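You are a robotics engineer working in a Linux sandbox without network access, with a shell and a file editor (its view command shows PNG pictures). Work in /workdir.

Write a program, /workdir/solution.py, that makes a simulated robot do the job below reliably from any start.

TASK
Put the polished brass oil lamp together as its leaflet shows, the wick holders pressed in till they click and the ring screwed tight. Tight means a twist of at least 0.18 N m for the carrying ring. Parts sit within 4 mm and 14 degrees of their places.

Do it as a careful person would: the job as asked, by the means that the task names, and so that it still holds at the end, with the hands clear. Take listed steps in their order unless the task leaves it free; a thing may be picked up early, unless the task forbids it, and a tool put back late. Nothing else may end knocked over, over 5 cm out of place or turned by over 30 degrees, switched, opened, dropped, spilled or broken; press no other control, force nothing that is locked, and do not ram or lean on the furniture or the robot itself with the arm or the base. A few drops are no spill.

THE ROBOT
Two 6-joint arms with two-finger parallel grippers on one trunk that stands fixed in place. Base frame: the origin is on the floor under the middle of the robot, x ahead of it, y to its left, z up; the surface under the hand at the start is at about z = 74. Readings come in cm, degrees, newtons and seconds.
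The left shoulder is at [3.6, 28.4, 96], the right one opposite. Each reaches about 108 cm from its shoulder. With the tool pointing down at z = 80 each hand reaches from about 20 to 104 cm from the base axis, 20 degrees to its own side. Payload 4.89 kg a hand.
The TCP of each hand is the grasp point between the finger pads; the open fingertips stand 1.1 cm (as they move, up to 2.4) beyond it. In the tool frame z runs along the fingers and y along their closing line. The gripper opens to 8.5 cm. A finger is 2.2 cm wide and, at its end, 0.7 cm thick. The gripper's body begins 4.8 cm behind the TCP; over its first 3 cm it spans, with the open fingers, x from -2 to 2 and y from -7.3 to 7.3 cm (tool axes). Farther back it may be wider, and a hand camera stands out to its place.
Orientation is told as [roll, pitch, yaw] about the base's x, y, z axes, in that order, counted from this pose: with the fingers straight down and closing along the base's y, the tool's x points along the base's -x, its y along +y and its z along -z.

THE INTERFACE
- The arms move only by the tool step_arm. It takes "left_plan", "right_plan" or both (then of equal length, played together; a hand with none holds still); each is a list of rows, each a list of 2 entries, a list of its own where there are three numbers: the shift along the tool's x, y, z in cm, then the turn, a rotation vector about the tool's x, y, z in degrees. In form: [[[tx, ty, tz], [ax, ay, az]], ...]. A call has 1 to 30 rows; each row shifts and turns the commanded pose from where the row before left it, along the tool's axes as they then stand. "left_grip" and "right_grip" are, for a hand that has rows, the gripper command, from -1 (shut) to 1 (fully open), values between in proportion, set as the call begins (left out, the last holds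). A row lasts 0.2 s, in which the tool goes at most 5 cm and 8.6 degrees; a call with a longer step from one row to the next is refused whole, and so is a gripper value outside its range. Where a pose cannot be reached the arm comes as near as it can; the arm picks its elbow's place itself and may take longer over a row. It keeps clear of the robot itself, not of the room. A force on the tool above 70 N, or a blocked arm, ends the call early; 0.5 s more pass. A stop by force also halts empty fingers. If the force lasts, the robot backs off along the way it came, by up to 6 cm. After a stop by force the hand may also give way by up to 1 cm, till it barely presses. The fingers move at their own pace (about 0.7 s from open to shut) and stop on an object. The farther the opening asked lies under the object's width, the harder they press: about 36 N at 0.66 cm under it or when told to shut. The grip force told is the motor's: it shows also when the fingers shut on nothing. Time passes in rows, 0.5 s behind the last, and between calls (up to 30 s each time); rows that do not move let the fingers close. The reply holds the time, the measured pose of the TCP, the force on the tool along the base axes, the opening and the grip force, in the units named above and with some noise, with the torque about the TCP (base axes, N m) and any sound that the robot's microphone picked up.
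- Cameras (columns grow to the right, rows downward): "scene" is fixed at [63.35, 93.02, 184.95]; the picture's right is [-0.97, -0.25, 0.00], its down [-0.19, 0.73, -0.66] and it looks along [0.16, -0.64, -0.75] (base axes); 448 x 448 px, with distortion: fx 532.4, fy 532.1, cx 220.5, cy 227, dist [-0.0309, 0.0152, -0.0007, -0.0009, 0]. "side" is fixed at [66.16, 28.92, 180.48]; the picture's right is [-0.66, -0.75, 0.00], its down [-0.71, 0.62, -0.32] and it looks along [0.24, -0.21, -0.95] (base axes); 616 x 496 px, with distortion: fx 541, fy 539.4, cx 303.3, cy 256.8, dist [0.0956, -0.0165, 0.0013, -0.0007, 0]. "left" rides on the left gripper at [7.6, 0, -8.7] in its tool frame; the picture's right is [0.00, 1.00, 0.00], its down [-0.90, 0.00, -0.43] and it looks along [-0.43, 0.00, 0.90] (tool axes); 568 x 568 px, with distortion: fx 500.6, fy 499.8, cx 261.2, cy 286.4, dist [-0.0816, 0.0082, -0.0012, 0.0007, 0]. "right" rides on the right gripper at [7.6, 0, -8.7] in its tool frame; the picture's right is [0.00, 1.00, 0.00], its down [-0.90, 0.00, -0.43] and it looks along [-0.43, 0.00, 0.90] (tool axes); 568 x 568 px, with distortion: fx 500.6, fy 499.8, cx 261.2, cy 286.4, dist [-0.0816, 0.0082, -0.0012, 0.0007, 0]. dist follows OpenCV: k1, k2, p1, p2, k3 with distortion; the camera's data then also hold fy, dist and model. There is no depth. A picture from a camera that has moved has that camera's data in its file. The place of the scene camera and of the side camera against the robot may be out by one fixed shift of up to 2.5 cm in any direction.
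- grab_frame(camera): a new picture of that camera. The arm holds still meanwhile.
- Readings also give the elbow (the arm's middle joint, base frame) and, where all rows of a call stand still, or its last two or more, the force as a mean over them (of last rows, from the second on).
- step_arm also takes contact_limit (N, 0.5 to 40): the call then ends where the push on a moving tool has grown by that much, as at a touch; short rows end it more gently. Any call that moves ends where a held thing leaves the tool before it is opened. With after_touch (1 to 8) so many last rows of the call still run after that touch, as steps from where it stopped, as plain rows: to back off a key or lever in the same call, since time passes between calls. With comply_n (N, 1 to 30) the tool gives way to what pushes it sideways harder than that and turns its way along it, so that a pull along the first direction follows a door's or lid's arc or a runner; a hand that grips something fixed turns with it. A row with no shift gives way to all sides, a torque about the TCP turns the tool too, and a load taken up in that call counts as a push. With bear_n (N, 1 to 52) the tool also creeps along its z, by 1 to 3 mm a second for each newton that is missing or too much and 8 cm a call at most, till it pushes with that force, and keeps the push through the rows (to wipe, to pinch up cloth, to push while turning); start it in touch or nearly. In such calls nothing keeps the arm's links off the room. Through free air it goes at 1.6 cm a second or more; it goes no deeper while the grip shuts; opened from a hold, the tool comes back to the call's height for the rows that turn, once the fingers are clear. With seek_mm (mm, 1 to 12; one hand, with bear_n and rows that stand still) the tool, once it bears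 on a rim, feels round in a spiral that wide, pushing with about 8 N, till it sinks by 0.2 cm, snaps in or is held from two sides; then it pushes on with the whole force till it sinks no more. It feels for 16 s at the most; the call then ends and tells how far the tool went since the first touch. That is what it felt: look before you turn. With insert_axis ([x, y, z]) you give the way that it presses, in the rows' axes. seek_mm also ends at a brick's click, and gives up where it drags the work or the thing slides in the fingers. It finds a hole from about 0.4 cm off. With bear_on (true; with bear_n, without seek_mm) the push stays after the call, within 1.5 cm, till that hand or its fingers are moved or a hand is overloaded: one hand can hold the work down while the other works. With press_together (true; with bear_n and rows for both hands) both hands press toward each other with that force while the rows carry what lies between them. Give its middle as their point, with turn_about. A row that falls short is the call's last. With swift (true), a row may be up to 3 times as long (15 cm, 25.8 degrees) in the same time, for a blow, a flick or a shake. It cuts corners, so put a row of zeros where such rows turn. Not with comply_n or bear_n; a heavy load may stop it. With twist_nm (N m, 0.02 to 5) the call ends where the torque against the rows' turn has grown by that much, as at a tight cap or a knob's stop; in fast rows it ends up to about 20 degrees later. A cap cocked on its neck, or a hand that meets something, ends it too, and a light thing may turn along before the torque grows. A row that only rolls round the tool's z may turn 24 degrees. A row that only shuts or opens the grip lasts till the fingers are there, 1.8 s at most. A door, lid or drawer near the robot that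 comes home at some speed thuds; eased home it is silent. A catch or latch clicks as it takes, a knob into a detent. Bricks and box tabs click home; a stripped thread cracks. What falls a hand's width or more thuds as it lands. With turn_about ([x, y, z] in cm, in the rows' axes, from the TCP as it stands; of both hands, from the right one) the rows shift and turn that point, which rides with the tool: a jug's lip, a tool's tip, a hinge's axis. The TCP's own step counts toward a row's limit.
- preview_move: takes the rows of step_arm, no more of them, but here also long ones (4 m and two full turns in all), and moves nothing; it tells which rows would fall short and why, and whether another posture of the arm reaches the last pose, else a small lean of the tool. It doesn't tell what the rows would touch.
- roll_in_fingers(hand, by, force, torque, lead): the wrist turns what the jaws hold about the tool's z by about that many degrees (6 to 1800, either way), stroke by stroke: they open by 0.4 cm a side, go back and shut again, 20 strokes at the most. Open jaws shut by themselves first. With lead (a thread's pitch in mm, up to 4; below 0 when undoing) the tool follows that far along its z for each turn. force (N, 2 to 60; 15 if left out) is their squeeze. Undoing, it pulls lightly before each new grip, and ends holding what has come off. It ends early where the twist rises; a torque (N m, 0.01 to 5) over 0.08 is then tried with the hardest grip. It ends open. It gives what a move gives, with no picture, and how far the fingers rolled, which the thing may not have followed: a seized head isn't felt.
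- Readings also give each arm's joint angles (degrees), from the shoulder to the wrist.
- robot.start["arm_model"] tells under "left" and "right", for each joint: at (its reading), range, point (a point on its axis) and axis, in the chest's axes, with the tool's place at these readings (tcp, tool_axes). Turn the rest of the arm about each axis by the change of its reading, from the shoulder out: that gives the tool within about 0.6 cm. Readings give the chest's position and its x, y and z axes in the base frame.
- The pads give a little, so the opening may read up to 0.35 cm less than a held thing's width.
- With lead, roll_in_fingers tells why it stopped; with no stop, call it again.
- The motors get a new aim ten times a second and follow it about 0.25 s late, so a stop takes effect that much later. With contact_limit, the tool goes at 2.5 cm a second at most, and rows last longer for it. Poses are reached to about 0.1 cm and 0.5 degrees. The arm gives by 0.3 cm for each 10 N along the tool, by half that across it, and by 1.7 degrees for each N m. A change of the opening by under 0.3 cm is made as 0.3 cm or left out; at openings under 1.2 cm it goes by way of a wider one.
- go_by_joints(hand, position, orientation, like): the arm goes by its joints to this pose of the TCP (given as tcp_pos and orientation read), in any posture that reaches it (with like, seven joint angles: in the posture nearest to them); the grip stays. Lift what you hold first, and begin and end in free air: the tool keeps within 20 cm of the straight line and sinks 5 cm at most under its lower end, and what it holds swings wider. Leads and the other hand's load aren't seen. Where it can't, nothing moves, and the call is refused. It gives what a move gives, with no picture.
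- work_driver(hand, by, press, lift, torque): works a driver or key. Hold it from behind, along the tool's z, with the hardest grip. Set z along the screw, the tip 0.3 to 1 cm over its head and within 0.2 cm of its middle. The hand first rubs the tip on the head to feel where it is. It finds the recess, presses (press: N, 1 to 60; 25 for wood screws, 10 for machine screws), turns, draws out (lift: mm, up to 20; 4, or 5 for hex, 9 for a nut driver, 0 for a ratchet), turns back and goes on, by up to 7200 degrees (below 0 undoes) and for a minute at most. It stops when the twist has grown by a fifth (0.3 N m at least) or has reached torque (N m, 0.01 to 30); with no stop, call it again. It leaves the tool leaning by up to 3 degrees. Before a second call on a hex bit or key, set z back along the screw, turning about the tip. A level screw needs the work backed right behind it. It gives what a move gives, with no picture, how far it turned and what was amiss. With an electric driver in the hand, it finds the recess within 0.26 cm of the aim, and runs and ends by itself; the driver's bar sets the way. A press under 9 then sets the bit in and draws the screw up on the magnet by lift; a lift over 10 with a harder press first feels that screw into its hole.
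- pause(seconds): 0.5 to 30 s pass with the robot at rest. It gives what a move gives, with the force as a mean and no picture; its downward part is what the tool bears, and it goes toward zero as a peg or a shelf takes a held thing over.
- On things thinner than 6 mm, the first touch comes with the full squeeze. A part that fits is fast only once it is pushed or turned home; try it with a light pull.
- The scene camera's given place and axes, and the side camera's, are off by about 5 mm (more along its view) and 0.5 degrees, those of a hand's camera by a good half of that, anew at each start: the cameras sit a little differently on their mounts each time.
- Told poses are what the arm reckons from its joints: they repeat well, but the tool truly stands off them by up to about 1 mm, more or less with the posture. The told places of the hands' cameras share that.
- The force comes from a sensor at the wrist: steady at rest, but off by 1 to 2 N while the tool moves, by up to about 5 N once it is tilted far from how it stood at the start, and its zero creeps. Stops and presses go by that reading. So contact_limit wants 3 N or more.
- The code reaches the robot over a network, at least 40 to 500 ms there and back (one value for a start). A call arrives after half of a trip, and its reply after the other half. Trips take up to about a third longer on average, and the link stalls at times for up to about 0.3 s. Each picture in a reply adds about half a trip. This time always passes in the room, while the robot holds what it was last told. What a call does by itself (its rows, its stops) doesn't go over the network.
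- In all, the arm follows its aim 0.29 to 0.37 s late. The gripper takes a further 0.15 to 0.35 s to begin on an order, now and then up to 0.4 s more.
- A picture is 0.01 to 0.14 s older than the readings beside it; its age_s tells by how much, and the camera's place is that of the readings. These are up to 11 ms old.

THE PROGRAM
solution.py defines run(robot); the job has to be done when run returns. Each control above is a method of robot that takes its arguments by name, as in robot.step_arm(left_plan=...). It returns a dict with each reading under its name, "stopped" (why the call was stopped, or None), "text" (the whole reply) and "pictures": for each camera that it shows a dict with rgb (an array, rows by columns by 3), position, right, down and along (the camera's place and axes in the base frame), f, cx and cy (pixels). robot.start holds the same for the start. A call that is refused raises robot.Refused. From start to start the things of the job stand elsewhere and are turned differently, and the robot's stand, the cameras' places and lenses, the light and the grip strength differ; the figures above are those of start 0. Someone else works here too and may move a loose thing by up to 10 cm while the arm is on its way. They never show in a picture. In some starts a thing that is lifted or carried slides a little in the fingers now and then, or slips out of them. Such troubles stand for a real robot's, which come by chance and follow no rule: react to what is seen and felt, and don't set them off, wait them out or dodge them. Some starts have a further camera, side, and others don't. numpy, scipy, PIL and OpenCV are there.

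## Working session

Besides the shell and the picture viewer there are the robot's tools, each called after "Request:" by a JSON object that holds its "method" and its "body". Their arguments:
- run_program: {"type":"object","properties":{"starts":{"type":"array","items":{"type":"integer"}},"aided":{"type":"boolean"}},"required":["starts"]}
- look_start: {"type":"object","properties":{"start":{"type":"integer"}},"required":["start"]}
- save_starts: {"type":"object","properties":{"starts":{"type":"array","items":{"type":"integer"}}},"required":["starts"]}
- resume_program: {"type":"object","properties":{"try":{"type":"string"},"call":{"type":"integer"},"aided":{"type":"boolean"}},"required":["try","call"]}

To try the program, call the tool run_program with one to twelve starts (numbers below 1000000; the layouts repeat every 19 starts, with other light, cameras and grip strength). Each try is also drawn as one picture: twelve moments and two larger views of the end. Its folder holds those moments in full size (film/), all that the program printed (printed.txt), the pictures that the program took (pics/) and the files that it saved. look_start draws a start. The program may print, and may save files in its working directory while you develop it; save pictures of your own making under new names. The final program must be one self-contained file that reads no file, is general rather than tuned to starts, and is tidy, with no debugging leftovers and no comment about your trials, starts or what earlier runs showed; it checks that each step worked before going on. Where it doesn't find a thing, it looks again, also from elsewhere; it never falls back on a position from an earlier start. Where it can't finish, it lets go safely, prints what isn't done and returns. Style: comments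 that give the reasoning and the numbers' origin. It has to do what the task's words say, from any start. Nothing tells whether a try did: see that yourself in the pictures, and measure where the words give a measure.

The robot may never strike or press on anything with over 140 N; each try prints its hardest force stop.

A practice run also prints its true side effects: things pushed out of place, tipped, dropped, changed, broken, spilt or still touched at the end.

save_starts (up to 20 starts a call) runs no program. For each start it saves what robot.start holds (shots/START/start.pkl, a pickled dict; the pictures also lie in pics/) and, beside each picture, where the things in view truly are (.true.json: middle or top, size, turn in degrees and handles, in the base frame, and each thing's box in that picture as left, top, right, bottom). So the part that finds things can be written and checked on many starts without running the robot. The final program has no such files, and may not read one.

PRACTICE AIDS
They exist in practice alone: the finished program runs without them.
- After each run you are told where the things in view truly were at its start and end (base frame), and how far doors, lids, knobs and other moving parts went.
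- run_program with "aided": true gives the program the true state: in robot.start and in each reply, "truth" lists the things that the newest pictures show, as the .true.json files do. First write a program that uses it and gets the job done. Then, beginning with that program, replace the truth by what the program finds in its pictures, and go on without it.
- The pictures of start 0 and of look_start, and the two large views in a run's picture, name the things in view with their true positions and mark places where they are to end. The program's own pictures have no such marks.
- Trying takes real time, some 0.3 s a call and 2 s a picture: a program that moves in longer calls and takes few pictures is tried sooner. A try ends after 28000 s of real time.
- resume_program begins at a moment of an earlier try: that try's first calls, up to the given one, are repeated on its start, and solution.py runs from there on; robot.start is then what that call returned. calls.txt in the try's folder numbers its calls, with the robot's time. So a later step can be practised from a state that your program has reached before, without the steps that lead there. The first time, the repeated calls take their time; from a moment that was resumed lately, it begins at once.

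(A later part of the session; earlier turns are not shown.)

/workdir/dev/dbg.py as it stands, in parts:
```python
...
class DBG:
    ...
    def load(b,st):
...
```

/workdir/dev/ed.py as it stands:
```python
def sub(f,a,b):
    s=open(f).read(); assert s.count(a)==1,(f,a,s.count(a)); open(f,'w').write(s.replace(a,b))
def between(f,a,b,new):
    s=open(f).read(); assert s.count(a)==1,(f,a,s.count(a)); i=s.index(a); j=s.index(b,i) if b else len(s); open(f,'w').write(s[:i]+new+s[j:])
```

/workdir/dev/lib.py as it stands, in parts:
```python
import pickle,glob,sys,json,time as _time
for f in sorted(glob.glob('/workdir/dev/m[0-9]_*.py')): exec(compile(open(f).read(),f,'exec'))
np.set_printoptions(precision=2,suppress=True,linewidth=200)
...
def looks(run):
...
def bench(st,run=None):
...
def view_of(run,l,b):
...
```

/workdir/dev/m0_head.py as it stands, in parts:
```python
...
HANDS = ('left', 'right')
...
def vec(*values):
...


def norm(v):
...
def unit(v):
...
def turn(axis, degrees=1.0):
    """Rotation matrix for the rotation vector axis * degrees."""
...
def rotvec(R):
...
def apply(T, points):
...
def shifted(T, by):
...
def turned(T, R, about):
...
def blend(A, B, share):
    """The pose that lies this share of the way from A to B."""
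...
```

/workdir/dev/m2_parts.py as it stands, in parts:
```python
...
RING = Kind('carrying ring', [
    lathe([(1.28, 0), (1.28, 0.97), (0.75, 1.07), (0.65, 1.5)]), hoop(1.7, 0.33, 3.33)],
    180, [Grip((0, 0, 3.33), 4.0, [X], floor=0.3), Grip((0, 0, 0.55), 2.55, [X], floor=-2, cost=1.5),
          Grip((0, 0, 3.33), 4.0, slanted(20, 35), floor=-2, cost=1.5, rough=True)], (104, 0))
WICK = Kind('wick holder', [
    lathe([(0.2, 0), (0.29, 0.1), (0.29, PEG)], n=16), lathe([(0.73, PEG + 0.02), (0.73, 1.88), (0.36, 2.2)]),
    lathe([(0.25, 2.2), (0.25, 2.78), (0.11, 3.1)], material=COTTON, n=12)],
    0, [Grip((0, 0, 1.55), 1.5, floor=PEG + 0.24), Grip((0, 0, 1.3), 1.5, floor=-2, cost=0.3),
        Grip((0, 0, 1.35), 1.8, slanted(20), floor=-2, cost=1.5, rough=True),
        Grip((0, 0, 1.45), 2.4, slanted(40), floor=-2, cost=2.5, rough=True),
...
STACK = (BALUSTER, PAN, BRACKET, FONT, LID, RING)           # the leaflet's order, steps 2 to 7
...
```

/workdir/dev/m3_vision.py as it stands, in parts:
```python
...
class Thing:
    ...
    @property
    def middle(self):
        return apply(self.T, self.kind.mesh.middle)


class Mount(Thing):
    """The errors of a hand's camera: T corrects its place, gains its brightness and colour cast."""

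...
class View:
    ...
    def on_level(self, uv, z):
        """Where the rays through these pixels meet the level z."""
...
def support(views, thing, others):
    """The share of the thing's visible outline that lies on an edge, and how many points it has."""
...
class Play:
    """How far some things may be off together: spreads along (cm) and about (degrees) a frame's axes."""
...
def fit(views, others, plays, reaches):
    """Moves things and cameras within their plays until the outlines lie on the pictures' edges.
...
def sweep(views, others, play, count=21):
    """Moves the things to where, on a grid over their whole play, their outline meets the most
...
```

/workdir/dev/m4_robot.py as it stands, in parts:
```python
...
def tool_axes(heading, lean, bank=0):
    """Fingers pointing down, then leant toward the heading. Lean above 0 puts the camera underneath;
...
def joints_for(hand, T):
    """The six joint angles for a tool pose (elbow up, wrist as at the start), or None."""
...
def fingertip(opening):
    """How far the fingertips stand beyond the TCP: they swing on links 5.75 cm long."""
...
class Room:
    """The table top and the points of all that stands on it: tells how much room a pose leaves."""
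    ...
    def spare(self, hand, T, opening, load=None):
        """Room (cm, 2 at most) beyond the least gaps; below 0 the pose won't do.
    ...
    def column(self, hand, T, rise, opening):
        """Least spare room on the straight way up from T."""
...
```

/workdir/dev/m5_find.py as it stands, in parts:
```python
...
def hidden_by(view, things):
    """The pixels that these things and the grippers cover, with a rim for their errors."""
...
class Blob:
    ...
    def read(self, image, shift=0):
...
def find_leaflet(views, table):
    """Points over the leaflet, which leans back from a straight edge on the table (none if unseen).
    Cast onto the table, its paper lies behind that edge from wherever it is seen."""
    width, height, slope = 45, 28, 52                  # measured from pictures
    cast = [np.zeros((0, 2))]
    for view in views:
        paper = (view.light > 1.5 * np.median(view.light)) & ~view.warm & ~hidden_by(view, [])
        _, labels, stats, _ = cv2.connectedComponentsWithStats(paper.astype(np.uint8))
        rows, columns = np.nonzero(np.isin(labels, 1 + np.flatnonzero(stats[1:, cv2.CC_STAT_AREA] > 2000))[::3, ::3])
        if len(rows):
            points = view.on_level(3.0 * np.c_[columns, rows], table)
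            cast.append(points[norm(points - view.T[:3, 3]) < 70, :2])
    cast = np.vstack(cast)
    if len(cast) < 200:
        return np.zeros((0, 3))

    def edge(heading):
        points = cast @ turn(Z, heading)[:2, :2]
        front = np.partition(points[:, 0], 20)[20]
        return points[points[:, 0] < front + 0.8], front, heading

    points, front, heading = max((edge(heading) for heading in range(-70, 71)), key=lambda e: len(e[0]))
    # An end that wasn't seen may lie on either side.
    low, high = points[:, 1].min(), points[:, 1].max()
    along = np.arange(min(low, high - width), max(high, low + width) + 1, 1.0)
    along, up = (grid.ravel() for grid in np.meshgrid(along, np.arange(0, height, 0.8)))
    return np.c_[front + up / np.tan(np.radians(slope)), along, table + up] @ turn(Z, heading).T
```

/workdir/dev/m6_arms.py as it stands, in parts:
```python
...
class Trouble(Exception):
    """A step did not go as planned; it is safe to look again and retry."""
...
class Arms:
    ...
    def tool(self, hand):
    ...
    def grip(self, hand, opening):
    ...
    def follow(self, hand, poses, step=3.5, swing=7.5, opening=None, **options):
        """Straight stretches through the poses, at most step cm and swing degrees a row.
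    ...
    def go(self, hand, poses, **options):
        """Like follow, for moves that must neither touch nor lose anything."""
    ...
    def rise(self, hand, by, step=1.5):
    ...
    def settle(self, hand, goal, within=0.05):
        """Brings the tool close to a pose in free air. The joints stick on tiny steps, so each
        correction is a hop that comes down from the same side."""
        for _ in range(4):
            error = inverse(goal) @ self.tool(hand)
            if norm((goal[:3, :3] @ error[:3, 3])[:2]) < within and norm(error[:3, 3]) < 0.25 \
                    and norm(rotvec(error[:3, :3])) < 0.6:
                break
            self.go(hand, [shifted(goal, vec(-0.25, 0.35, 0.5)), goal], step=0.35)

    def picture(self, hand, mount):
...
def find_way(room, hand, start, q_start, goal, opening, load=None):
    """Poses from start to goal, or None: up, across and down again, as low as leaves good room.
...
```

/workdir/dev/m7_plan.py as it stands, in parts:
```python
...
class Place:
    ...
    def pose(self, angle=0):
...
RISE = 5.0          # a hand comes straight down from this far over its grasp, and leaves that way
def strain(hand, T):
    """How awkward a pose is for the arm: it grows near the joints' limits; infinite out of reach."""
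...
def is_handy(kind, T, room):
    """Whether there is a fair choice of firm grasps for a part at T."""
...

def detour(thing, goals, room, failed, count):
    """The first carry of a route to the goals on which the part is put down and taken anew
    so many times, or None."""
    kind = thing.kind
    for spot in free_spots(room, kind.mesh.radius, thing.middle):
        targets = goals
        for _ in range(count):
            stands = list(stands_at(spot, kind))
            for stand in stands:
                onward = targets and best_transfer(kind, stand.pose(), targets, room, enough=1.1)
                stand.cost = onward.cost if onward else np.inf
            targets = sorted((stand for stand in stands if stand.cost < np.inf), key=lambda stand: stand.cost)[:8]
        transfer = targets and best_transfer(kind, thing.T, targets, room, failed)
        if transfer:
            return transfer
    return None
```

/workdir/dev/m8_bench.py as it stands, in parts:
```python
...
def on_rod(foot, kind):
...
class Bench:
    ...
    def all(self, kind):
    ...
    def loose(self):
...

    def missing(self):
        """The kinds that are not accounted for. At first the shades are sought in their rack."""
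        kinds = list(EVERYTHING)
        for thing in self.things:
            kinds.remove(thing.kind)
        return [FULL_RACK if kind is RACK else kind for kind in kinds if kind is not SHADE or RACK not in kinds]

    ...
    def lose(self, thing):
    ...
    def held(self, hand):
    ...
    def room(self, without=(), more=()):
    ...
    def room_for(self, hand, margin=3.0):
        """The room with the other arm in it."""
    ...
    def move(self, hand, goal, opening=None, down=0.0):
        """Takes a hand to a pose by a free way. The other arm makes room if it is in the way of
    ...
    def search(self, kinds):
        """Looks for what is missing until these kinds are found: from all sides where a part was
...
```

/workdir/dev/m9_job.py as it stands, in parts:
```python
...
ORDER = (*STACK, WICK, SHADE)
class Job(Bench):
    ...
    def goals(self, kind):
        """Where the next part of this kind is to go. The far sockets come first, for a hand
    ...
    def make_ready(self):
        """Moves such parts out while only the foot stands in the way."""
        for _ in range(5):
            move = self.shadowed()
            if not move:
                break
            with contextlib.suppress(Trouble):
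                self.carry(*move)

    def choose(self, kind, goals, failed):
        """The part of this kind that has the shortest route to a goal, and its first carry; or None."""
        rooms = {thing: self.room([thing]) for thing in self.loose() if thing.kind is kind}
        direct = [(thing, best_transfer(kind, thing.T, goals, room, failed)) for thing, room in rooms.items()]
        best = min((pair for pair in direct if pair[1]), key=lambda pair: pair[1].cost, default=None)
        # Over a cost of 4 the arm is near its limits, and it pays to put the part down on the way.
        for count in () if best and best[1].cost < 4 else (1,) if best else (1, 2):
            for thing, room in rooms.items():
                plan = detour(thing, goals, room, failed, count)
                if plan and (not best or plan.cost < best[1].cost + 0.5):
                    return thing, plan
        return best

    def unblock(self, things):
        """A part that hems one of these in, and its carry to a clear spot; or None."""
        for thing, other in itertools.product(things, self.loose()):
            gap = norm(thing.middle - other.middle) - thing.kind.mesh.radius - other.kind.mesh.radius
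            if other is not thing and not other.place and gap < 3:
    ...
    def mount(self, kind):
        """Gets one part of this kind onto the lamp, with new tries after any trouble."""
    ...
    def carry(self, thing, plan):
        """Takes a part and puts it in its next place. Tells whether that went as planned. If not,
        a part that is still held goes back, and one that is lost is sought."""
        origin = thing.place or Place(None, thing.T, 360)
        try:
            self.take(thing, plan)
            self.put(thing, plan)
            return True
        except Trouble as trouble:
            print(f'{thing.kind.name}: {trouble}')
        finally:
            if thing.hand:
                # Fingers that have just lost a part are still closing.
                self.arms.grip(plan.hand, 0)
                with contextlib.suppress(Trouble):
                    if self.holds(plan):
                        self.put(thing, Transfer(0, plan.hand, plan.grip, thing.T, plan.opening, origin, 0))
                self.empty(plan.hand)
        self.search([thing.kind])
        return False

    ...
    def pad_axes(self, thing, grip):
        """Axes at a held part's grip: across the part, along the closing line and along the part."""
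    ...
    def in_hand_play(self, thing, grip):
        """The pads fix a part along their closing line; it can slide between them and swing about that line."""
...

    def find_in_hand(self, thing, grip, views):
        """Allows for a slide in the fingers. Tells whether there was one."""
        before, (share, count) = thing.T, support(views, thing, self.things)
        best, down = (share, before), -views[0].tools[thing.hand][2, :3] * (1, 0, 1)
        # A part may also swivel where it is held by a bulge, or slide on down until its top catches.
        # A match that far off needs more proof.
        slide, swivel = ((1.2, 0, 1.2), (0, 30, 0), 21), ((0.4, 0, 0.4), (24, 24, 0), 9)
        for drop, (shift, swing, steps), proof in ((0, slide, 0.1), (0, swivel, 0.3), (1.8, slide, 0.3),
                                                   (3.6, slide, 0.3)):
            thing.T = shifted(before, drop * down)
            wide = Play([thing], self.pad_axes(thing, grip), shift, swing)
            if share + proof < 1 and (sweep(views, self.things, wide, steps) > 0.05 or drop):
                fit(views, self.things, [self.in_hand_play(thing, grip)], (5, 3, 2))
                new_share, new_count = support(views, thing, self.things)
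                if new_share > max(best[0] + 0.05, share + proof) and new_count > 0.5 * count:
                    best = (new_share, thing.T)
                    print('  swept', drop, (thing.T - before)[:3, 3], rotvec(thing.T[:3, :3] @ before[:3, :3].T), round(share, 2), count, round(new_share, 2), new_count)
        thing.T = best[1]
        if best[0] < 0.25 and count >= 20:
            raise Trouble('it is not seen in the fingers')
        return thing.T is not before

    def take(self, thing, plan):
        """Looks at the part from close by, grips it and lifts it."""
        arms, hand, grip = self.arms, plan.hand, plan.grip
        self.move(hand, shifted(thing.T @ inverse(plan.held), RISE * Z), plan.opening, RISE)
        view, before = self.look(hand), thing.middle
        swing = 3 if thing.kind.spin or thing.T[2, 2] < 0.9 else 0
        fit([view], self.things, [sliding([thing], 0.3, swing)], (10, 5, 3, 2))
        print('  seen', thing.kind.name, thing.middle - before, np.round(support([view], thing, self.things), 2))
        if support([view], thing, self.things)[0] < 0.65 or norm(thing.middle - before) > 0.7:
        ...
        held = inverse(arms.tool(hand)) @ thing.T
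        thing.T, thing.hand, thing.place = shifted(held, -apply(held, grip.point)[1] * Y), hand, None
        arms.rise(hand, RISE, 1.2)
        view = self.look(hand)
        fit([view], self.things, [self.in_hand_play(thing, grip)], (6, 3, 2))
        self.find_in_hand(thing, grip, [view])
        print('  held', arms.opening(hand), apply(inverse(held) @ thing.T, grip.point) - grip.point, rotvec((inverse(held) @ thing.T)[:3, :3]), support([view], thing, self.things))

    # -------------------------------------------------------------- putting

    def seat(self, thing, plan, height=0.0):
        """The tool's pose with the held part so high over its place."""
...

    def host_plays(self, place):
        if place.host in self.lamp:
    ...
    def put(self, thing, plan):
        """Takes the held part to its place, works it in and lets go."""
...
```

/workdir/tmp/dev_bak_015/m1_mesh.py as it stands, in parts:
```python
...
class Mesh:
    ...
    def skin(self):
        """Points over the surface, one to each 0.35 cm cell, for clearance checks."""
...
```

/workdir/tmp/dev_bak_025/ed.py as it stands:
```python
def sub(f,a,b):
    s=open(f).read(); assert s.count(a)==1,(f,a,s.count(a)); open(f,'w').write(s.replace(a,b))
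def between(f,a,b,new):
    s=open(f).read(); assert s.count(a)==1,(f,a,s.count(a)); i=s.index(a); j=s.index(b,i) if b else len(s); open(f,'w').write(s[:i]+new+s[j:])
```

View /workdir/tmp/a.png

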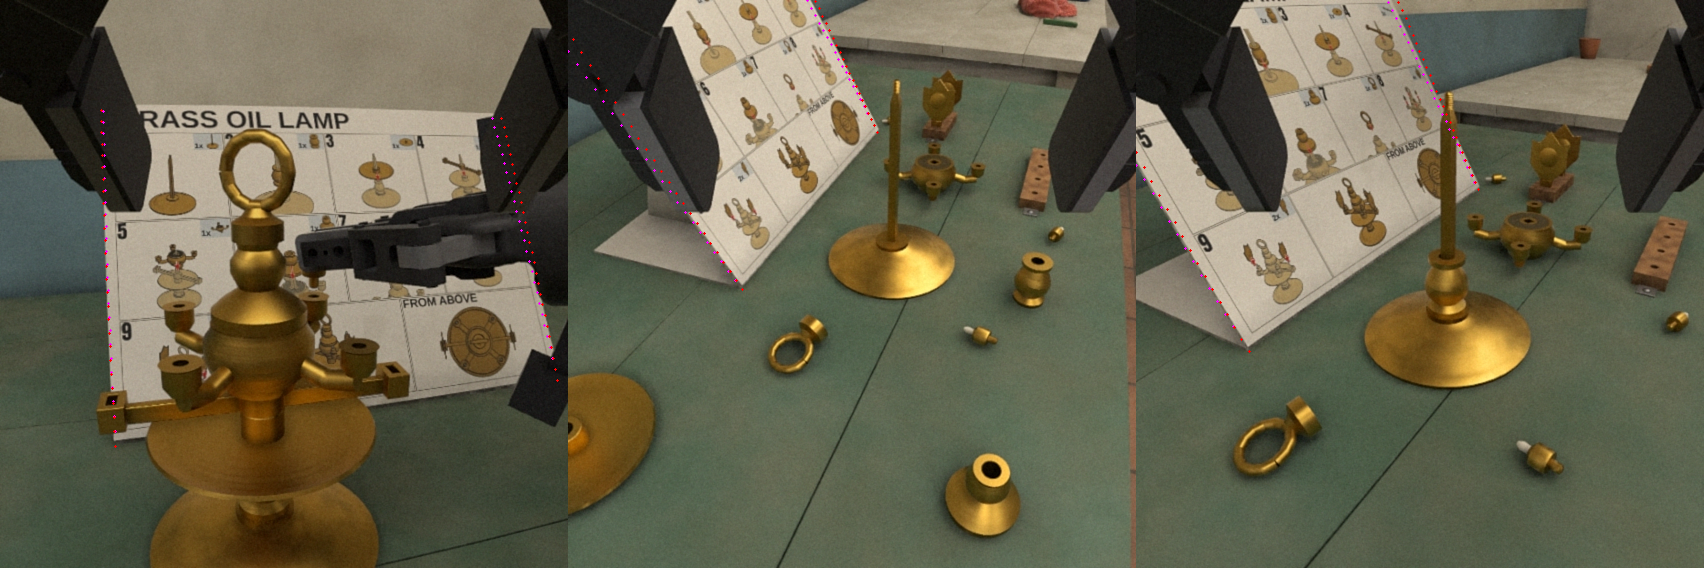

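```bash
cd /workdir/dev; cat > /tmp/p.py <<'E'
import sys; sys.path.insert(0,'/workdir/dev')
from ed import *
sub('m5_find.py','width, height, slope = 45, 28, 52                  # measured from pictures','width, height, slope = 42, 27, 60                  # measured from pictures')
sub('m5_find.py','''    along = np.arange(min(low, high - width), max(high, low + width) + 1, 1.0)
    along, up = (grid.ravel() for grid in np.meshgrid(along, np.arange(0, height, 0.8)))
    return np.c_[front + up / np.tan(np.radians(slope)), along, table + up] @ turn(Z, heading).T
''','''    along = np.linspace(min(low, high - width) - 0.2, max(high, low + width) + 0.2, 60)
    along, up = (grid.ravel() for grid in np.meshgrid(along, np.arange(0, height, 0.8)))
    return np.c_[front - 0.4 + up / np.tan(np.radians(slope)), along, table + up] @ turn(Z, heading).T
''')
E
python3 /tmp/p.py
cat > mklay.py <<'E'
# survey states of the 19 layouts, with the leaflet found anew
from lib import *
out={}
for d in sorted(glob.glob('/workdir/runs/02[157]_*'))[::-1]:
    run=d.split('/')[-1]; s=int(run.split('start')[1])%19
    if s in out: continue
    f=min(glob.glob(d+'/state_*.pkl'),key=lambda f:int(f.split('_')[-1][:-4])); st=pickle.load(open(f,'rb')); b=bench(st)
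    if b.missing(): continue
    LL=looks(run); views=[view_of(run,l,b) for l in LL if l['call']<=st['call']]
    st['leaflet']=P=find_leaflet(views,b.table); out[s]=st
    T={}
    for l in LL:
        tr=l['truth'] or []; tr=tr['things'] if isinstance(tr,dict) else tr
        for q in tr: T.setdefault(q['name'],q)
    q=T.get('oil lamp leaflet')
    # the table's near edge, from the floor's colour
    xs=[]
    for v in views:
        r,g,bl=np.moveaxis(v.colours*np.float32(v.mount.gains),2,0)
        m=(r>1.25*g)&(r>1.6*bl)&(g<1.55*bl)&~hidden_by(v,b.things); m=ndimage.binary_opening(m,iterations=4); rr,cc=np.nonzero(m)
        if len(rr)>500:
            p=v.on_level(np.c_[cc,rr],b.table); p=p[(p[:,0]<70)&(abs(p[:,1])<45)]
            if len(p)>500: xs.append(np.percentile(p[:,0],99.8))
    if q:
        loc=(P[P[:,2]<P[:,2].min()+.1]-q['centre'])@turn(Z,q['yaw']); print(s,run,'along',loc[:,0].min().round(1),loc[:,0].max().round(1),'front',loc[[0,-1],1].round(1),'foot',b.lamp[0].T[:2,3].round(),'edge',np.round(xs,1),'nearest part',min(t.middle[0] for t in b.loose()).round(1))
pickle.dump(out,open('/workdir/tmp/layouts.pkl','wb')); print(sorted(out))
E
python3 mklay.py | sort -n
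```

```text
0 027_start152 along -21.5 21.4 front [-9.6 -9.6] foot [86.  5.] edge [61.  60.9 60.9 61.9 61.7 61.9 61.1 61.  61.  61.8 61.9 61.9] nearest part 74.7
[0, 1, 2, 3, 4, 5, 6, 7, 8, 9, 10, 11, 12, 13, 14, 15, 16, 17, 18]
1 027_start153 along -22.0 21.7 front [-9.6 -9.6] foot [81.  5.] edge [56.3 56.4 56.4 56.8 56.9 56.4 56.4 56.4 57.  56.9] nearest part 61.9
2 027_start154 along -21.7 21.4 front [ -9.2 -10. ] foot [81. 15.] edge [56.5 56.5 56.5 57.  57.  56.5 56.5 56.5 57. ] nearest part 63.5
3 027_start155 along -21.1 21.5 front [-9.5 -9.5] foot [81. 10.] edge [56.4 56.4 56.4 56.9 56.9 56.9 56.4 56.4 56.4 56.9 57. ] nearest part 60.9
4 027_start156 along -21.3 21.8 front [-9.5 -9.5] foot [81. 15.] edge [56.4 56.4 56.4 57.  57.  56.4 56.4 56.4 57.  57. ] nearest part 61.8
5 027_start157 along -21.5 21.2 front [-9.5 -9.5] foot [81. 10.] edge [56.4 56.4 56.4 56.9 57.  56.4 56.4 56.4 57.  57. ] nearest part 61.8
6 027_start158 along -21.4 22.3 front [-9.7 -9.7] foot [81.  5.] edge [56.4 56.3 56.4 56.8 56.9 56.4 56.4 56.3 56.9 57. ] nearest part 61.8
7 027_start159 along -21.2 21.5 front [-9.7 -9.7] foot [81. 10.] edge [56.4 56.4 56.4 56.9 57.  56.4 56.4 56.4 56.9 57. ] nearest part 61.2
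8 027_start160 along -21.2 21.4 front [-9.7 -9.7] foot [81. 10.] edge [56.4 56.4 56.4 56.9 56.9 56.4 56.4 56.4 56.9 57. ] nearest part 62.1
9 027_start161 along -21.5 22.1 front [-9.7 -9.7] foot [81.  5.] edge [56.5 56.4 56.5 57.  57.  56.4 56.4 56.4 56.9 57. ] nearest part 63.3
10 025_start143 along -21.7 21.4 front [-9.5 -9.5] foot [86. 15.] edge [61.  61.  61.  62.  61.8 61.9 61.1 61.  61.  61.8 61.9 62. ] nearest part 66.3
11 025_start144 along -21.2 21.5 front [-9.5 -9.5] foot [86.  5.] edge [61.  61.  61.  61.9 61.8 61.9 60.9 61.  61.  61.8 61.9 61.9] nearest part 65.6
12 025_start145 along -21.5 21.3 front [-9.7 -9.7] foot [81.  5.] edge [56.4 56.4 56.4 57.  56.9 57.  56.4 56.3 56.4 57.  57. ] nearest part 59.0
13 025_start146 along -21.1 22.2 front [ -9.2 -10. ] foot [81. 15.] edge [56.4 56.4 56.5 57.  57.  56.4 56.4 56.4 56.8 57. ] nearest part 65.8
14 025_start147 along -21.5 21.1 front [-9.4 -9.4] foot [86.  5.] edge [61.1 61.1 61.1 62.1 61.9 61.9 61.  61.1 61.  61.8 61.9 61.9] nearest part 68.1
15 025_start148 along -21.1 21.9 front [-9.6 -9.6] foot [81. 20.] edge [56.4 56.4 56.5 56.9 57.  56.4 56.4 56.4 57.  57. ] nearest part 60.3
16 025_start149 along -21.7 21.6 front [-9.7 -9.7] foot [81. 10.] edge [56.4 56.4 56.4 56.9 56.9 56.4 56.4 56.4 56.9 57. ] nearest part 60.2
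17 027_start150 along -21.6 21.9 front [-9.8 -9.8] foot [81.  5.] edge [56.4 56.4 56.4 56.9 56.9 56.3 56.3 56.3 56.8 56.9] nearest part 61.2
18 027_start151 along -21.2 21.7 front [-9.4 -9.4] foot [86.  5.] edge [61.  61.1 61.1 62.  61.9 61.9 61.  60.9 60.9 61.8 61.9 61.9] nearest part 64.9
```

```bash
cd /workdir/dev; cat > mkcar.py <<'E'
# real carries: state after the lift, and the goal
from lib import *
lay=pickle.load(open('/workdir/tmp/layouts.pkl','rb')); C=[]
for d in sorted(glob.glob('/workdir/runs/02[57]_*')):
    run=d.split('/')[-1]; s=int(run.split('start')[1])%19
    LL=looks(run)
    for a,c,z in zip(LL[1:],LL[2:],LL):
        h=[t[2] for t in a['things'] if t[2]]
        if h and not any(t[2] for t in z['things']) and [t[2] for t in c['things'] if t[2]]==h and norm((a['tools'][h[0]]-c['tools'][h[0]])[:3,3])>4:
            st=dict(a); st['leaflet']=lay[s]['leaflet']; st['goal']=shifted(c['tools'][h[0]],3*Z); st['worker']=h[0]; st['run']=run; del st['truth']; C.append(st)
pickle.dump(C,open('/workdir/tmp/carries.pkl','wb')); print(len(C))
E
python3 mkcar.py
cat > t_risk.py <<'E'
from lib import *
import time as _time
C=pickle.load(open('/workdir/tmp/carries.pkl','rb'))
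rng=np.random.default_rng(0); a=rng.uniform(0,6.283,4000); D=rng.exponential(1,4000)[:,None]*np.c_[np.cos(a),np.sin(a)]
def risk(b,p):
    q=p[:2]+D*(0.3*max(p[2]-b.table-5,0)+0.3); f=b.lamp[0].T[:3,3]
    return np.mean(q[:,0]<f[0]-25), np.mean(norm(q-(6,-42))>104)*np.mean(norm(q-(6,42))>104)**0 if p[1]<0 else np.mean(norm(q-(6,42))>104)
def setup(st):
    b=bench(st); b.leaflet=st['leaflet']; h=st['worker']; t=b.held(h)
    return b,h,t,st['tools'][h],apply(t.T,t.kind.mesh.skin[::3]),round(st['openings'][h],1)
if __name__=='__main__':
    R={}
    for st in C[::2]:
        b,h,t,A,pts,w=setup(st); q=joints_for(h,A)
        if q is None: continue
        t0=_time.time(); way=find_way(b.room(),h,A,q,st['goal'],w,pts); dt=_time.time()-t0
        if not way: print('none',t.kind.name); continue
        P=np.array([T[:3,3] for T in way]); r=np.array([risk(b,p) for p in P]).mean(0)
        R.setdefault(t.kind.name,[]).append((*r,P[:,2].max()-b.table,P[:,2].mean()-b.table,len(P),P[:,0].min()-min(A[0,3],st['goal'][0,3]),dt))
    for k,v in R.items(): v=np.array(v); print(k.ljust(15),len(v),'edge %.3f far %.3f hmax %.0f hmean %.0f rows %.0f back %.1f t %.1f'%tuple(v.mean(0)),'worst',v[:,0].max().round(2))
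E
python3 t_risk.py
```

```text
336
none carrying ring
none carrying ring
none carrying ring
baluster        13 edge 0.007 far 0.002 hmax 26 hmean 19 rows 12 back 0.1 t 0.1 worst 0.02
shade bracket   13 edge 0.005 far 0.003 hmax 26 hmean 21 rows 21 back -0.0 t 0.1 worst 0.02
font lid        12 edge 0.006 far 0.003 hmax 27 hmean 21 rows 14 back -0.0 t 0.1 worst 0.02
carrying ring   23 edge 0.010 far 0.002 hmax 24 hmean 18 rows 26 back -0.2 t 0.1 worst 0.03
wick holder     61 edge 0.012 far 0.011 hmax 27 hmean 22 rows 31 back -0.3 t 0.1 worst 0.06
lamp shade      21 edge 0.006 far 0.013 hmax 30 hmean 26 rows 20 back -1.9 t 0.1 worst 0.01
drip pan        11 edge 0.003 far 0.004 hmax 26 hmean 22 rows 14 back -0.0 t 0.1 worst 0.01
oil font        11 edge 0.004 far 0.005 hmax 25 hmean 20 rows 13 back -0.0 t 0.1 worst 0.02
```

```bash
cd /workdir/dev; cat > t_mc.py <<'E'
# how often does a moved part leave no plan?  t_mc.py seed count [reach]
from lib import *
import time as _time
lay=pickle.load(open('/workdir/tmp/layouts.pkl','rb'))
def staged(s,kind,rng):
    b=bench(lay[s]); b.leaflet=lay[s]['leaflet']
    for k in STACK:
        if ORDER.index(k)<ORDER.index(kind):
            t=b.all(k)[0]; t.place=on_rod(b.lamp[0],k); t.T=t.place.pose(50 if k is RING else 0); b.lamp.append(t)
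    ts=b.all(kind); t=ts[rng.integers(len(ts))]
    if kind is WICK:
        for o in ts:
            if o is not t: o.place=b.goals(WICK)[0]; o.T=o.place.pose(); b.lamp.append(o)
    return b,t
def case(seed,far=10):
    rng=np.random.default_rng(seed); s=int(rng.integers(19)); kind=[*STACK,WICK,WICK,WICK,WICK][rng.integers(10)]
    b,t=staged(s,kind,rng); T0=t.T; m=t.middle; room=b.room([t])
    while True:
        a=rng.uniform(0,6.283); t.T=shifted(turned(T0,turn(Z,rng.uniform(0,360)),m),rng.uniform(4,far)*vec(np.cos(a),np.sin(a),0))
        P=apply(t.T,kind.mesh.skin)
        low=room.points[room.points[:,2]<b.table+5]
        if cKDTree(low[:,:2]).query(P[:,:2])[0].min()>0.5 and P[:,0].min()>b.lamp[0].T[0,3]-24.5: return s,b,t
if __name__=='__main__':
    far=float(sys.argv[3]) if len(sys.argv)>3 else 10
    for seed in range(int(sys.argv[1]),int(sys.argv[1])+int(sys.argv[2])):
        s,b,t=case(seed,far); t0=_time.time(); mv=b.choose(t.kind,b.goals(t.kind),[]); dt=_time.time()-t0
        print(seed,s,t.kind.name,t.middle.round(1),'foot',b.lamp[0].T[:2,3].round(),'NONE' if not mv else f'cost {mv[1].cost:.1f}',f'{dt:.0f}s',flush=True)
E
(timeout 560 python3 t_mc.py 0 400 > /workdir/tmp/mc0.txt &  timeout 560 python3 t_mc.py 1000 400 > /workdir/tmp/mc1.txt; wait); cat /workdir/tmp/mc[01].txt | wc -l; grep -h NONE /workdir/tmp/mc[01].txt
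```

```text
352
64 9 wick holder [101.6 -27.2  74.7] foot [81.  5.] NONE 56s
1055 8 wick holder [89.3  5.9 74.7] foot [81. 10.] NONE 54s
1082 11 wick holder [95.5  5.  74.8] foot [86.  5.] NONE 55s
```

```bash
cd /workdir/dev; grep -h "CARRY lamp shade .* grip 1" ../runs/*/log.txt | head; echo; cat > t_stat2.py <<'E'
import glob,re
for f in sorted(glob.glob('/workdir/runs/0[12]*/log.txt')):
    if f.split('/')[-2]<'019': continue
    L=open(f).read().splitlines()
    for i,l in enumerate(L):
        if ' swept ' in l:
            pre=[re.search(r'HELD (.*?tilt \S+)',x).group(1) for x in L[max(0,i-5):i] if 'HELD' in x]
            post=[]
            for x in L[i:i+25]:
                if 'CARRY' in x: break
                if 'HELD' in x: post.append(re.search(r'HELD .*?(\[.*?tilt \S+)',x).group(1)); break
            print(f.split('/')[-2][:12],pre[-1:] ,'->',post,'|',re.sub(r'\[.*?\]','',l[10:],count=1))
E
python3 t_stat2.py | cut -c1-190; python3 t_161.py | tail -3
```

```text
019_start110 ['wick holder [ 0.1   0.05 -0.09] tilt +0'] -> ['[-0.04  0.07  0.  ] tilt -2'] | 0.06  [-0.    9.87  0.  ] 0.7674418604651163 (0.7848101265822784, 79)
019_start110 ['wick holder [ 0.06 -0.02  0.04] tilt +0'] -> ['[-0.   -0.02  0.12] tilt -1'] | 0.06  [ 0.    6.35 -0.03] 0.8584905660377359 (0.8811881188118812, 101)
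019_start112 ['wick holder [-0.06  0.02 -0.04] tilt +0'] -> ['[ 0.02 -0.07  0.06] tilt -0'] | 0.14  [-0. 15. -0.] 0.7352941176470589 (0.8333333333333334, 60)
019_start113 ['wick holder [-0.01  0.03  0.01] tilt -0'] -> ['[-0.02  0.02  0.12] tilt -1'] | 0.05  [0.   7.51 0.01] 0.8514851485148515 (0.8787878787878788, 99)
019_start115 ['wick holder [ 0.05  0.06 -0.02] tilt +0'] -> ['[0.08 0.   0.06] tilt -1'] | 0.13  [-0.   29.71 -0.  ] 0.671875 (0.7073170731707317, 41)
019_start115 ['wick holder [0.08 0.   0.06] tilt -1'] -> [] | 0.07  [-0.02 30.08 -0.02] 0.7236842105263158 (0.6896551724137931, 58)
019_start115 ['wick holder [0.07 0.05 0.06] tilt +0'] -> ['[-0.09 -0.01  0.11] tilt -1'] | 0.06  [-0.    3.45  0.05] 0.8952380952380953 (0.851063829787234, 94)
019_start116 ['shade bracket [-0.   -0.16  0.15] tilt +0'] -> ['[0.05 0.25 0.14] tilt -1'] | 0.12  [-0.28 -0.23  0.63] 0.4358974358974359 (0.5964912280701754, 513)
019_start116 ['lamp shade [ 0.01 -0.04  2.43] tilt +0'] -> ['[0.83 0.03 1.36] tilt -26'] | 0.31  [ -0.11 -30.07   0.  ] 0.39204545454545453 (0.6484848484848484, 165)
019_start116 ['lamp shade [0.83 0.03 1.36] tilt -26'] -> ['[ 0.05 -0.02  0.03] tilt +0'] | 0.2  [-0.81 25.73 -0.04] 0.3543307086614173 (0.8609865470852018, 223)
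019_start117 ['baluster [ 0.04 -0.08  0.04] tilt +0'] -> ['[-0.08 -0.07  0.08] tilt +0'] | 0.09  [ 0.03  4.1  -0.03] 0.7201834862385321 (0.705, 200)
019_start121 ['wick holder [-0.    0.03  0.06] tilt -1'] -> ['[-0.16 -0.12 -0.06] tilt -1'] | 0.18  [ 0.05  0.36 -0.34] 0.65625 (0.8181818181818182, 66)
019_start121 ['lamp shade [-0.13  0.03  0.73] tilt -1'] -> ['[0.09 0.03 0.07] tilt -5'] | 0.14  [ 0.19 -3.95 -0.07] 0.4715909090909091 (0.6813186813186813, 182)
019_start121 ['lamp shade [-1.38  0.09  1.02] tilt -11'] -> ['[ 0.15  0.08 -0.12] tilt -1'] | 0.28  [  0.   -11.96  -0.16] 0.36186770428015563 (0.6755555555555556, 225)
019_start121 ['lamp shade [-0.08  0.11  1.07] tilt -1'] -> ['[ 0.    0.01 -0.02] tilt +0'] | 0.33  [ 0.09 -0.92  0.1 ] 0.44559585492227977 (0.8787878787878788, 198)
019_start125 ['wick holder [ 0.07  0.1  -0.  ] tilt +0'] -> [] | 0.08  [0.04 8.9  0.03] 0.9148936170212766 (0.9347826086956522, 46)
019_start125 ['wick holder [-0.    0.02 -0.01] tilt +0'] -> ['[-0.01  0.14 -0.11] tilt +0'] | 0.06  [ 0.    8.94 -0.01] 0.8235294117647058 (0.8387096774193549, 93)
019_start125 ['wick holder [0.08 0.22 0.18] tilt -10'] -> ['[-0.2   0.17 -0.15] tilt -8'] | 0.06  [ 0.01  4.2  -0.05] 0.7843137254901961 (0.8404255319148937, 94)
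019_start125 ['wick holder [-0.17  0.11 -0.03] tilt +0'] -> ['[-0.09  0.15 -0.01] tilt -1'] | 0.07  [-0.    6.29  0.02] 0.8181818181818182 (0.8297872340425532, 94)
019_start125 ['lamp shade [-0.06  0.04 -0.04] tilt +0'] -> ['[-0.06  0.05 -0.04] tilt +0'] | 0.1  [0.02 6.37 0.  ] 0.7413793103448276 (0.646551724137931, 116)
019_start125 ['lamp shade [-0.05  0.11  0.57] tilt -1'] -> ['[-0.02  0.11 -0.03] tilt -1'] | 0.19  [-0.06  0.19  0.1 ] 0.5257731958762887 (0.8556149732620321, 187)
019_start127 ['shade bracket [-0.06  0.05  0.23] tilt +0'] -> ['[0.02 0.04 0.11] tilt +0'] | 0.18  [-0.05 -0.76  0.05] 0.524822695035461 (0.9545454545454546, 572)
019_start127 ['shade bracket [ 0.18 -0.06  0.31] tilt +0'] -> ['[-0.07  0.1   0.14] tilt +0'] | 0.11  [ 0.07 -0.86  0.16] 0.5075885328836425 (0.9750830564784053, 602)
019_start127 ['shade bracket [0.03 0.09 0.03] tilt +0'] -> ['[-0.04  0.05  0.02] tilt -0'] | 0.05  [-0.08  0.16  0.19] 0.7740112994350282 (0.9210019267822736, 519)
019_start127 ['shade bracket [ 0.04 -0.03  0.02] tilt +0'] -> ['[-0.06  0.05 -0.09] tilt -2'] | 0.13  [-0.02  1.72  0.04] 0.5705882352941176 (0.8586572438162544, 283)
019_start127 ['shade bracket [ 0.19 -0.02  0.3 ] tilt -1'] -> ['[-0.02  0.12  0.04] tilt +0'] | 0.17  [ 0.98 -0.34  0.96] 0.4174397031539889 (0.95, 520)
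020_start110 ['wick holder [ 0.13  0.04 -0.02] tilt +0'] -> ['[-0.13  0.12  0.03] tilt -1'] | 0.06  [0.01 5.33 0.04] 0.7422680412371134 (0.7471264367816092, 87)
020_start110 ['wick holder [ 0.14 -0.03 -0.01] tilt +0'] -> ['[ 0.03 -0.02  0.16] tilt -1'] | 0.06  [-0.    7.6   0.04] 0.8113207547169812 (0.8415841584158416, 101)
020_start116 ['lamp shade [-0.   -0.03  0.58] tilt -2'] -> ['[-0.01  0.06  0.05] tilt +0'] | 0.11  [-0.06 -0.69  0.08] 0.5214285714285715 (0.875, 136)
020_start119 ['wick holder [ 0.11 -0.04  0.06] tilt -0'] -> ['[-0.04  0.03  0.04] tilt +0'] | 0.06  [ 0.01  8.09 -0.09] 0.8811881188118812 (0.8829787234042553, 94)
020_start120 ['drip pan [0.03 0.05 0.31] tilt -1'] -> ['[-0.01  0.03 -0.  ] tilt +0'] | 0.05  [-0.77  1.21  0.47] 0.6326129666011788 (0.9, 510)
020_start120 ['wick holder [0.1  0.05 0.04] tilt +0'] -> [] | 0.07  [-0.    8.85  0.03] 0.8556701030927835 (0.8372093023255814, 86)
020_start120 ['wick holder [ 0.06 -0.07 -0.07] tilt +0'] -> ['[ 0.04 -0.01  0.06] tilt -1'] | 0.06  [ 0.   10.72 -0.02] 0.9157894736842105 (0.9425287356321839, 87)
020_start120 ['lamp shade [-0.06 -0.02  0.54] tilt +0'] -> ['[-0.02 -0.   -0.04] tilt +0'] | 0.12  [-0.07  0.22  0.02] 0.5684210526315789 (0.8469945355191257, 183)
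020_start121 ['baluster [-0.08 -0.1   3.04] tilt -1'] -> ['[-0.02  0.03  3.04] tilt -0'] | 0.06  [  0. -30.  -0.] 0.038461538461538464 (0.07623318385650224, 223)
020_start121 ['baluster [-0.02  0.03  3.04] tilt -0'] -> ['[ 0.13 -0.02  2.99] tilt -1'] | 0.1  [-0.01 -2.83  0.01] 0.1565217391304348 (0.17543859649122806, 228)
020_start121 ['baluster [ 0.13 -0.02  2.99] tilt -1'] -> ['[ 0.08 -0.1   2.86] tilt -1'] | 0.07  [ 0.02  8.11 -0.02] 0.18518518518518517 (0.21808510638297873, 188)
020_start121 ['baluster [0.08 0.   2.86] tilt -1'] -> [] | 0.06  [ 0.05  8.3  -0.04] 0.19909502262443438 (0.24210526315789474, 190)
020_start121 ['wick holder [-0.37 -0.04 -0.01] tilt -5'] -> ['[0.07 0.03 0.16] tilt -2'] | 0.14  [ 0.04 -2.71 -0.27] 0.6634615384615384 (0.7676767676767676, 99)
020_start122 ['wick holder [-0.03  0.02 -0.02] tilt +0'] -> ['[ 0.06 -0.06 -0.05] tilt -0'] | 0.05  [ 0.01 14.47  0.02] 0.6744186046511628 (0.704225352112676, 71)
020_start122 ['wick holder [ 0.06 -0.06 -0.05] tilt -0'] -> [] | 0.06  [-0.01 14.71 -0.04] 0.6702127659574468 (0.7532467532467533, 77)
020_start122 ['oil font [ 0.08 -0.12  0.33] tilt +0'] -> ['[-0.09  0.02  0.06] tilt +0'] | 0.25  [-1.64  0.12 -3.26] 0.12266355140186916 (0.7205387205387206, 891)
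020_start127 ['carrying ring [0.07 0.1  0.11] tilt +1'] -> ['[0.03 0.08 0.02] tilt -2'] | 0.06  [ 0.32  0.1  -0.19] 0.6416666666666667 (0.6550218340611353, 229)
021_start124 ['lamp shade [-0.08  0.06  0.58] tilt -1'] -> ['[-0.12 -0.01  0.08] tilt +0'] | 0  [-0.17 -0.13  0.1 ] 0.48 208 0.84 204
021_start124 ['lamp shade [-0.08  0.06  0.58] tilt -1'] -> ['[-0.12 -0.01  0.08] tilt +0'] | 1.8  [-0.16  0.04  0.13] 0.48 208 0.85 205
021_start131 ['wick holder [ 0.01 -0.03  0.01] tilt +0'] -> ['[ 0.3  -0.05  0.02] tilt +15'] | 0  [-0.01 14.99 -0.01] 0.71 62 0.84 56
021_start132 ['wick holder [-0.2  -0.02  0.45] tilt -1'] -> ['[ 0.03 -0.    0.03] tilt +9'] | 0  [0.   8.2  0.01] 0.4 118 0.75 110
021_start132 ['lamp shade [-0.02  0.    0.64] tilt +0'] -> ['[ 0.07 -0.07 -0.18] tilt -2'] | 0  [ 0.04 -0.26  0.07] 0.54 93 0.87 115
021_start132 ['lamp shade [-0.02  0.    0.64] tilt +0'] -> ['[ 0.07 -0.07 -0.18] tilt -2'] | 1.8  [ 0.02  0.08 -0.03] 0.54 93 0.89 90
021_start137 ['drip pan [-0.    0.02  0.69] tilt -0'] -> ['[ 0.04 -0.06  0.03] tilt +0'] | 0  [-0.42  0.16  0.26] 0.1 532 0.85 526
024_start238 ['wick holder [ 0.02 -0.01 -0.04] tilt +0'] -> ['[ 0.04 -0.01 -0.2 ] tilt +9'] | 0  [-0.02  9.32 -0.02] 0.41 61 0.55 56
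024_start238 ['wick holder [ 0.04 -0.01 -0.2 ] tilt +9'] -> ['[ 0.76  0.1  -0.26] tilt -10'] | 0  [ -0.   -19.28  -0.  ] 0.65 52 0.91 53
025_start138 ['lamp shade [-0.03 -0.    0.65] tilt +0'] -> ['[0.09 0.04 0.09] tilt +0'] | 0  [-0.12  0.88  0.06] 0.53 219 0.86 209
025_start145 ['lamp shade [-0.07  0.07  1.95] tilt +0'] -> ['[ 0.83  0.14 -0.52] tilt -6'] | 0  [  0.1  -30.14  -0.34] 0.31 169 0.64 165
025_start145 ['lamp shade [-0.07  0.07  1.95] tilt +0'] -> ['[ 0.83  0.14 -0.52] tilt -6'] | 1.8  [ 0.12  0.4  -0.44] 0.31 169 0.78 176
025_start145 ['lamp shade [-0.07  0.07  1.95] tilt +0'] -> ['[ 0.83  0.14 -0.52] tilt -6'] | 3.6  [ 0.29  6.3  -0.12] 0.31 169 0.81 113
025_start145 ['lamp shade [ 0.83  0.14 -0.52] tilt -6'] -> ['[-0.1   0.13  0.01] tilt +0'] | 0  [ 0.06 -7.43 -0.3 ] 0.32 200 0.89 203
026_start140 ['font lid [ 0.16  0.3  -0.24] tilt +0'] -> [] | 0  [  0. -30.  -0.] 0.03 200 0.17 217
026_start140 ['wick holder [-0.08  0.08  0.03] tilt +0'] -> ['[ 0.47 -0.15 -0.2 ] tilt -8'] | 0  [-0.04 -8.38 -0.05] 0.66 47 0.84 50
027_start150 ['wick holder [-0.01 -0.02 -0.07] tilt +0'] -> ['[ 0.19 -0.14 -0.2 ] tilt +15'] | 0  [-0.02 15.03 -0.01] 0.81 63 0.96 49
027_start160 ['shade bracket [0.09 0.05 0.25] tilt +0'] -> ['[ 0.06  0.17 -0.07] tilt +0'] | 0  [-0.14 -0.28  0.08] 0.6 493 0.92 500
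3 right [ 0.57  0.66 -0.5 ] 4.0 -0.59 -0.2 None
3 right [ 0.77 -0.46 -0.44] 4.0 -2.08 -0.56 None
330
```

```bash
cd /workdir/dev; cat > /tmp/p.py <<'E'
import sys; sys.path.insert(0,'/workdir/dev')
from ed import *
between('m9_job.py','    def find_in_hand(','    def take(','''    def find_in_hand(self, thing, grip, views):
        """Allows for a slide in the fingers. Tells whether there was one."""
        before, (share, count) = thing.T, support(views, thing, self.things)
        down, matches = -views[0].tools[thing.hand][2, :3] * (1, 0, 1), []
        # A part may also swivel where it is held by a bulge, or slide on down until its top catches.
        # A match that far off needs more proof, and so does a short outline, which may fit by chance.
        slide, swivel = ((1.2, 0, 1.2), (0, 30, 0), 21), ((0.4, 0, 0.4), (24, 24, 0), 9)
        for drop, (shift, swing, steps), proof in ((0, slide, 0.1), (0, swivel, 0.25), (1.8, slide, 0.25),
                                                   (3.6, slide, 0.25)):
            thing.T, needed = shifted(before, drop * down), share + proof + 12 / max(count, 40)
            wide = Play([thing], self.pad_axes(thing, grip), shift, swing)
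            if needed < 1 and (sweep(views, self.things, wide, steps) > 0.05 or drop):
                fit(views, self.things, [self.in_hand_play(thing, grip)], (5, 3, 2))
                new_share, new_count = support(views, thing, self.things)
                if new_share > needed and new_count > 0.5 * count:
                    matches.append((new_share ** 2 * new_count, thing.T))
                    print('  swept', drop, (thing.T - before)[:3, 3], rotvec(thing.T[:3, :3] @ before[:3, :3].T), round(share, 2), count, round(new_share, 2), new_count)
        thing.T = max(matches, key=lambda match: match[0])[1] if matches else before
        if not matches and share < 0.25 and count >= 20:
            raise Trouble('it is not seen in the fingers')
        return bool(matches)

''')
sub('m6_arms.py','''            self.go(hand, [shifted(goal, vec(-0.25, 0.35, 0.5)), goal], step=0.35)
''','''            if self.follow(hand, [shifted(goal, vec(-0.25, 0.35, 0.5)), goal], step=0.35, contact_limit=6):
                break
''')
sub('m7_plan.py','''def detour(''','''def best_rake(kind, T, room, middle):
    """A hand and the two ends of a stroke by which its shut fingers, just over the table, sweep a
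    part that no grasp can take toward the open and the table's middle (an x); or None."""
    skin, centre = apply(T, kind.mesh.skin), apply(T, kind.mesh.middle)
    own, plan = Room(room.table, skin), cKDTree(room.points[:, :2])
    gap = min(room.tree.query(skin)[0].min(), 0.6) - 0.15
    shifts = [turn(Z, heading) @ X * length for heading in range(0, 360, 30) for length in (6, 3)]
    shifts = [s for s in shifts if all(room.tree.query(skin + share * s)[0].min() > gap for share in (0.3, 0.6, 1))]
    shifts.sort(key=lambda s: max(abs((centre + s)[0] - middle) - 8, 0) - plan.query((skin + s)[:, :2])[0].min())
    tip = np.array([(x, y, fingertip(0)) for x in (-1.1, 1.1) for y in (-0.75, 0.75)])
    for shift, lean in itertools.product(shifts[:8], (0, 15, 30, 45, 60)):
        way = unit(shift)
        rear = centre + way * ((skin - centre) @ way).min()
        for heading, roll, hand in itertools.product(range(0, 360 if lean else 1, 30), range(0, 360, 30), HANDS):
            R = tool_axes(heading, lean) @ turn(Z, roll)
            at_rear = pose(vec(*(rear - R @ tip.mean(0))[:2], room.table + 0.3 - (tip @ R[2]).min()), R)
            last = shifted(at_rear, shift - way)
            if room.spare(hand, last, 0) < 0:
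                continue
            firsts = (shifted(at_rear, -back * way) for back in (1.5, 2.2, 3, 4))
            first = next((F for F in firsts if own.column(None, F, RISE, 0) >= 0), None)
            if first is not None and all(room.spare(hand, blend(first, last, n / 6), 0) >= 0 for n in range(6)) \\
                    and all(room.column(hand, end, RISE, 0) >= 0 for end in (first, last)):
                return hand, first, last
    return None


def detour(''')
sub('m9_job.py','''        if not move:
            # It may have been seen wrongly, so it is sought anew.
            self.lose(things[0])
            raise Trouble('no hand can get it to its place')
        if not self.carry(*move):
            failed.append(move[1])
        return False
''','''        if not move:
            self.rake(things[0])
        elif not self.carry(*move):
            failed.append(move[1])
        return False

    def rake(self, thing):
        """Sweeps a part out of a tight corner or from afar with the fingertips. It has to be sought anew."""
        stroke = best_rake(thing.kind, thing.T, self.room([thing]), self.middle())
        try:
            if not stroke:
                raise Trouble('no hand can get at it')
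            hand, first, last = stroke
            print('  RAKE', hand, thing.middle, first[:3, 3], last[:3, 3], first[:3, 2])
            self.move(hand, shifted(first, RISE * Z), 0, RISE)
            if not self.arms.follow(hand, [first], step=0.5, contact_limit=4):
                self.arms.follow(hand, [last], step=0.3, contact_limit=7)
                thing.T = shifted(thing.T, (self.arms.tool(hand) - first)[:3, 3])
            self.arms.rise(hand, RISE)
        finally:
            self.lose(thing)
''')
sub('m8_bench.py','''    def missing(self):
''','''    def middle(self):
        """The x of the strip of table that lies well in from its near edge and well within reach."""
        return self.lamp[0].T[0, 3] - 3

    def missing(self):
''')
sub('m9_job.py','''            self.take(thing, plan)
            self.put(thing, plan)
            return True
''','''            self.take(thing, plan)
            self.bring_in(thing, plan)
            self.put(thing, plan)
            return True
''')
sub('m9_job.py','''    # -------------------------------------------------------------- putting
''','''    def bring_in(self, thing, plan):
        """Carries a part low toward the table's middle before it is lifted high and turned. What falls
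        from 20 cm can bounce and roll 10 cm and more, over the edge or out of reach."""
        hand, now = plan.hand, self.arms.tool(plan.hand)
        inward = np.clip(now[0, 3], self.middle() - 5, self.middle() + 7) - now[0, 3]
        if plan.place.host and abs(inward) > 3:
            room, load = self.room_for(hand), apply(thing.T, thing.kind.mesh.skin[::3])
            for aside in (0, 5, -5, 10, -10, 15, -15):
                T = shifted(now, vec(inward, aside, 0))
                if strain(hand, T) < 1 and all(room.spare(hand, blend(now, T, n / 6), plan.grip.width, load) > n / 4
                                               for n in range(1, 7)):
                    self.arms.go(hand, [T], step=2.5)
                    break

    # -------------------------------------------------------------- putting
''')
E
python3 /tmp/p.py; cat > t_rake.py <<'E'
from t_mc import *
for seed in (64,1055,1082):
    s,b,t=case(seed)
    for k in range(4):
        t0=_time.time(); r=best_rake(t.kind,t.T,b.room([t]),b.middle()); print(seed,t.middle,r and (r[0],r[1][:3,3],r[2][:3,3],r[1][:3,2]),round(_time.time()-t0,1),flush=True)
        if not r: break
        d=(r[2]-r[1])[:3,3]; t.T=shifted(t.T,d-unit(d)*1)
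        if is_handy(t.kind,t.T,b.room([t])): print('handy',t.middle); break
E
python3 t_rake.py
```

```text
Traceback (most recent call last):
  File "/workdir/dev/t_rake.py", line 5, in <module>
    t0=_time.time(); r=best_rake(t.kind,t.T,b.room([t]),b.middle()); print(seed,t.middle,r and (r[0],r[1][:3,3],r[2][:3,3],r[1][:3,2]),round(_time.time()-t0,1),flush=True)
       ^^^^^
NameError: name '_time' is not defined
```

```bash
cd /workdir/dev; sed -i 's/^from t_mc import \*/from t_mc import *\nimport time as _time/' t_rake.py; python3 t_rake.py
```

```text
64 [101.64 -27.23  74.74] None 1.7
1055 [89.25  5.94 74.72] ('right', array([90.72,  6.77, 76.78]), array([87.12,  0.53, 76.78]), array([ 0.  ,  0.71, -0.71])) 0.3
1055 [86.15  0.57 74.72] ('right', array([86.15,  2.48, 76.99]), array([86.15, -4.72, 76.99]), array([ 0.  ,  0.5 , -0.87])) 0.3
handy [86.15 -5.63 74.72]
1082 [95.49  4.98 74.79] ('left', array([94.32,  8.71, 77.01]), array([96.07,  5.68, 77.01]), array([-0.  , -0.71, -0.71])) 1.8
1082 [96.74  2.81 74.79] None 1.6
```

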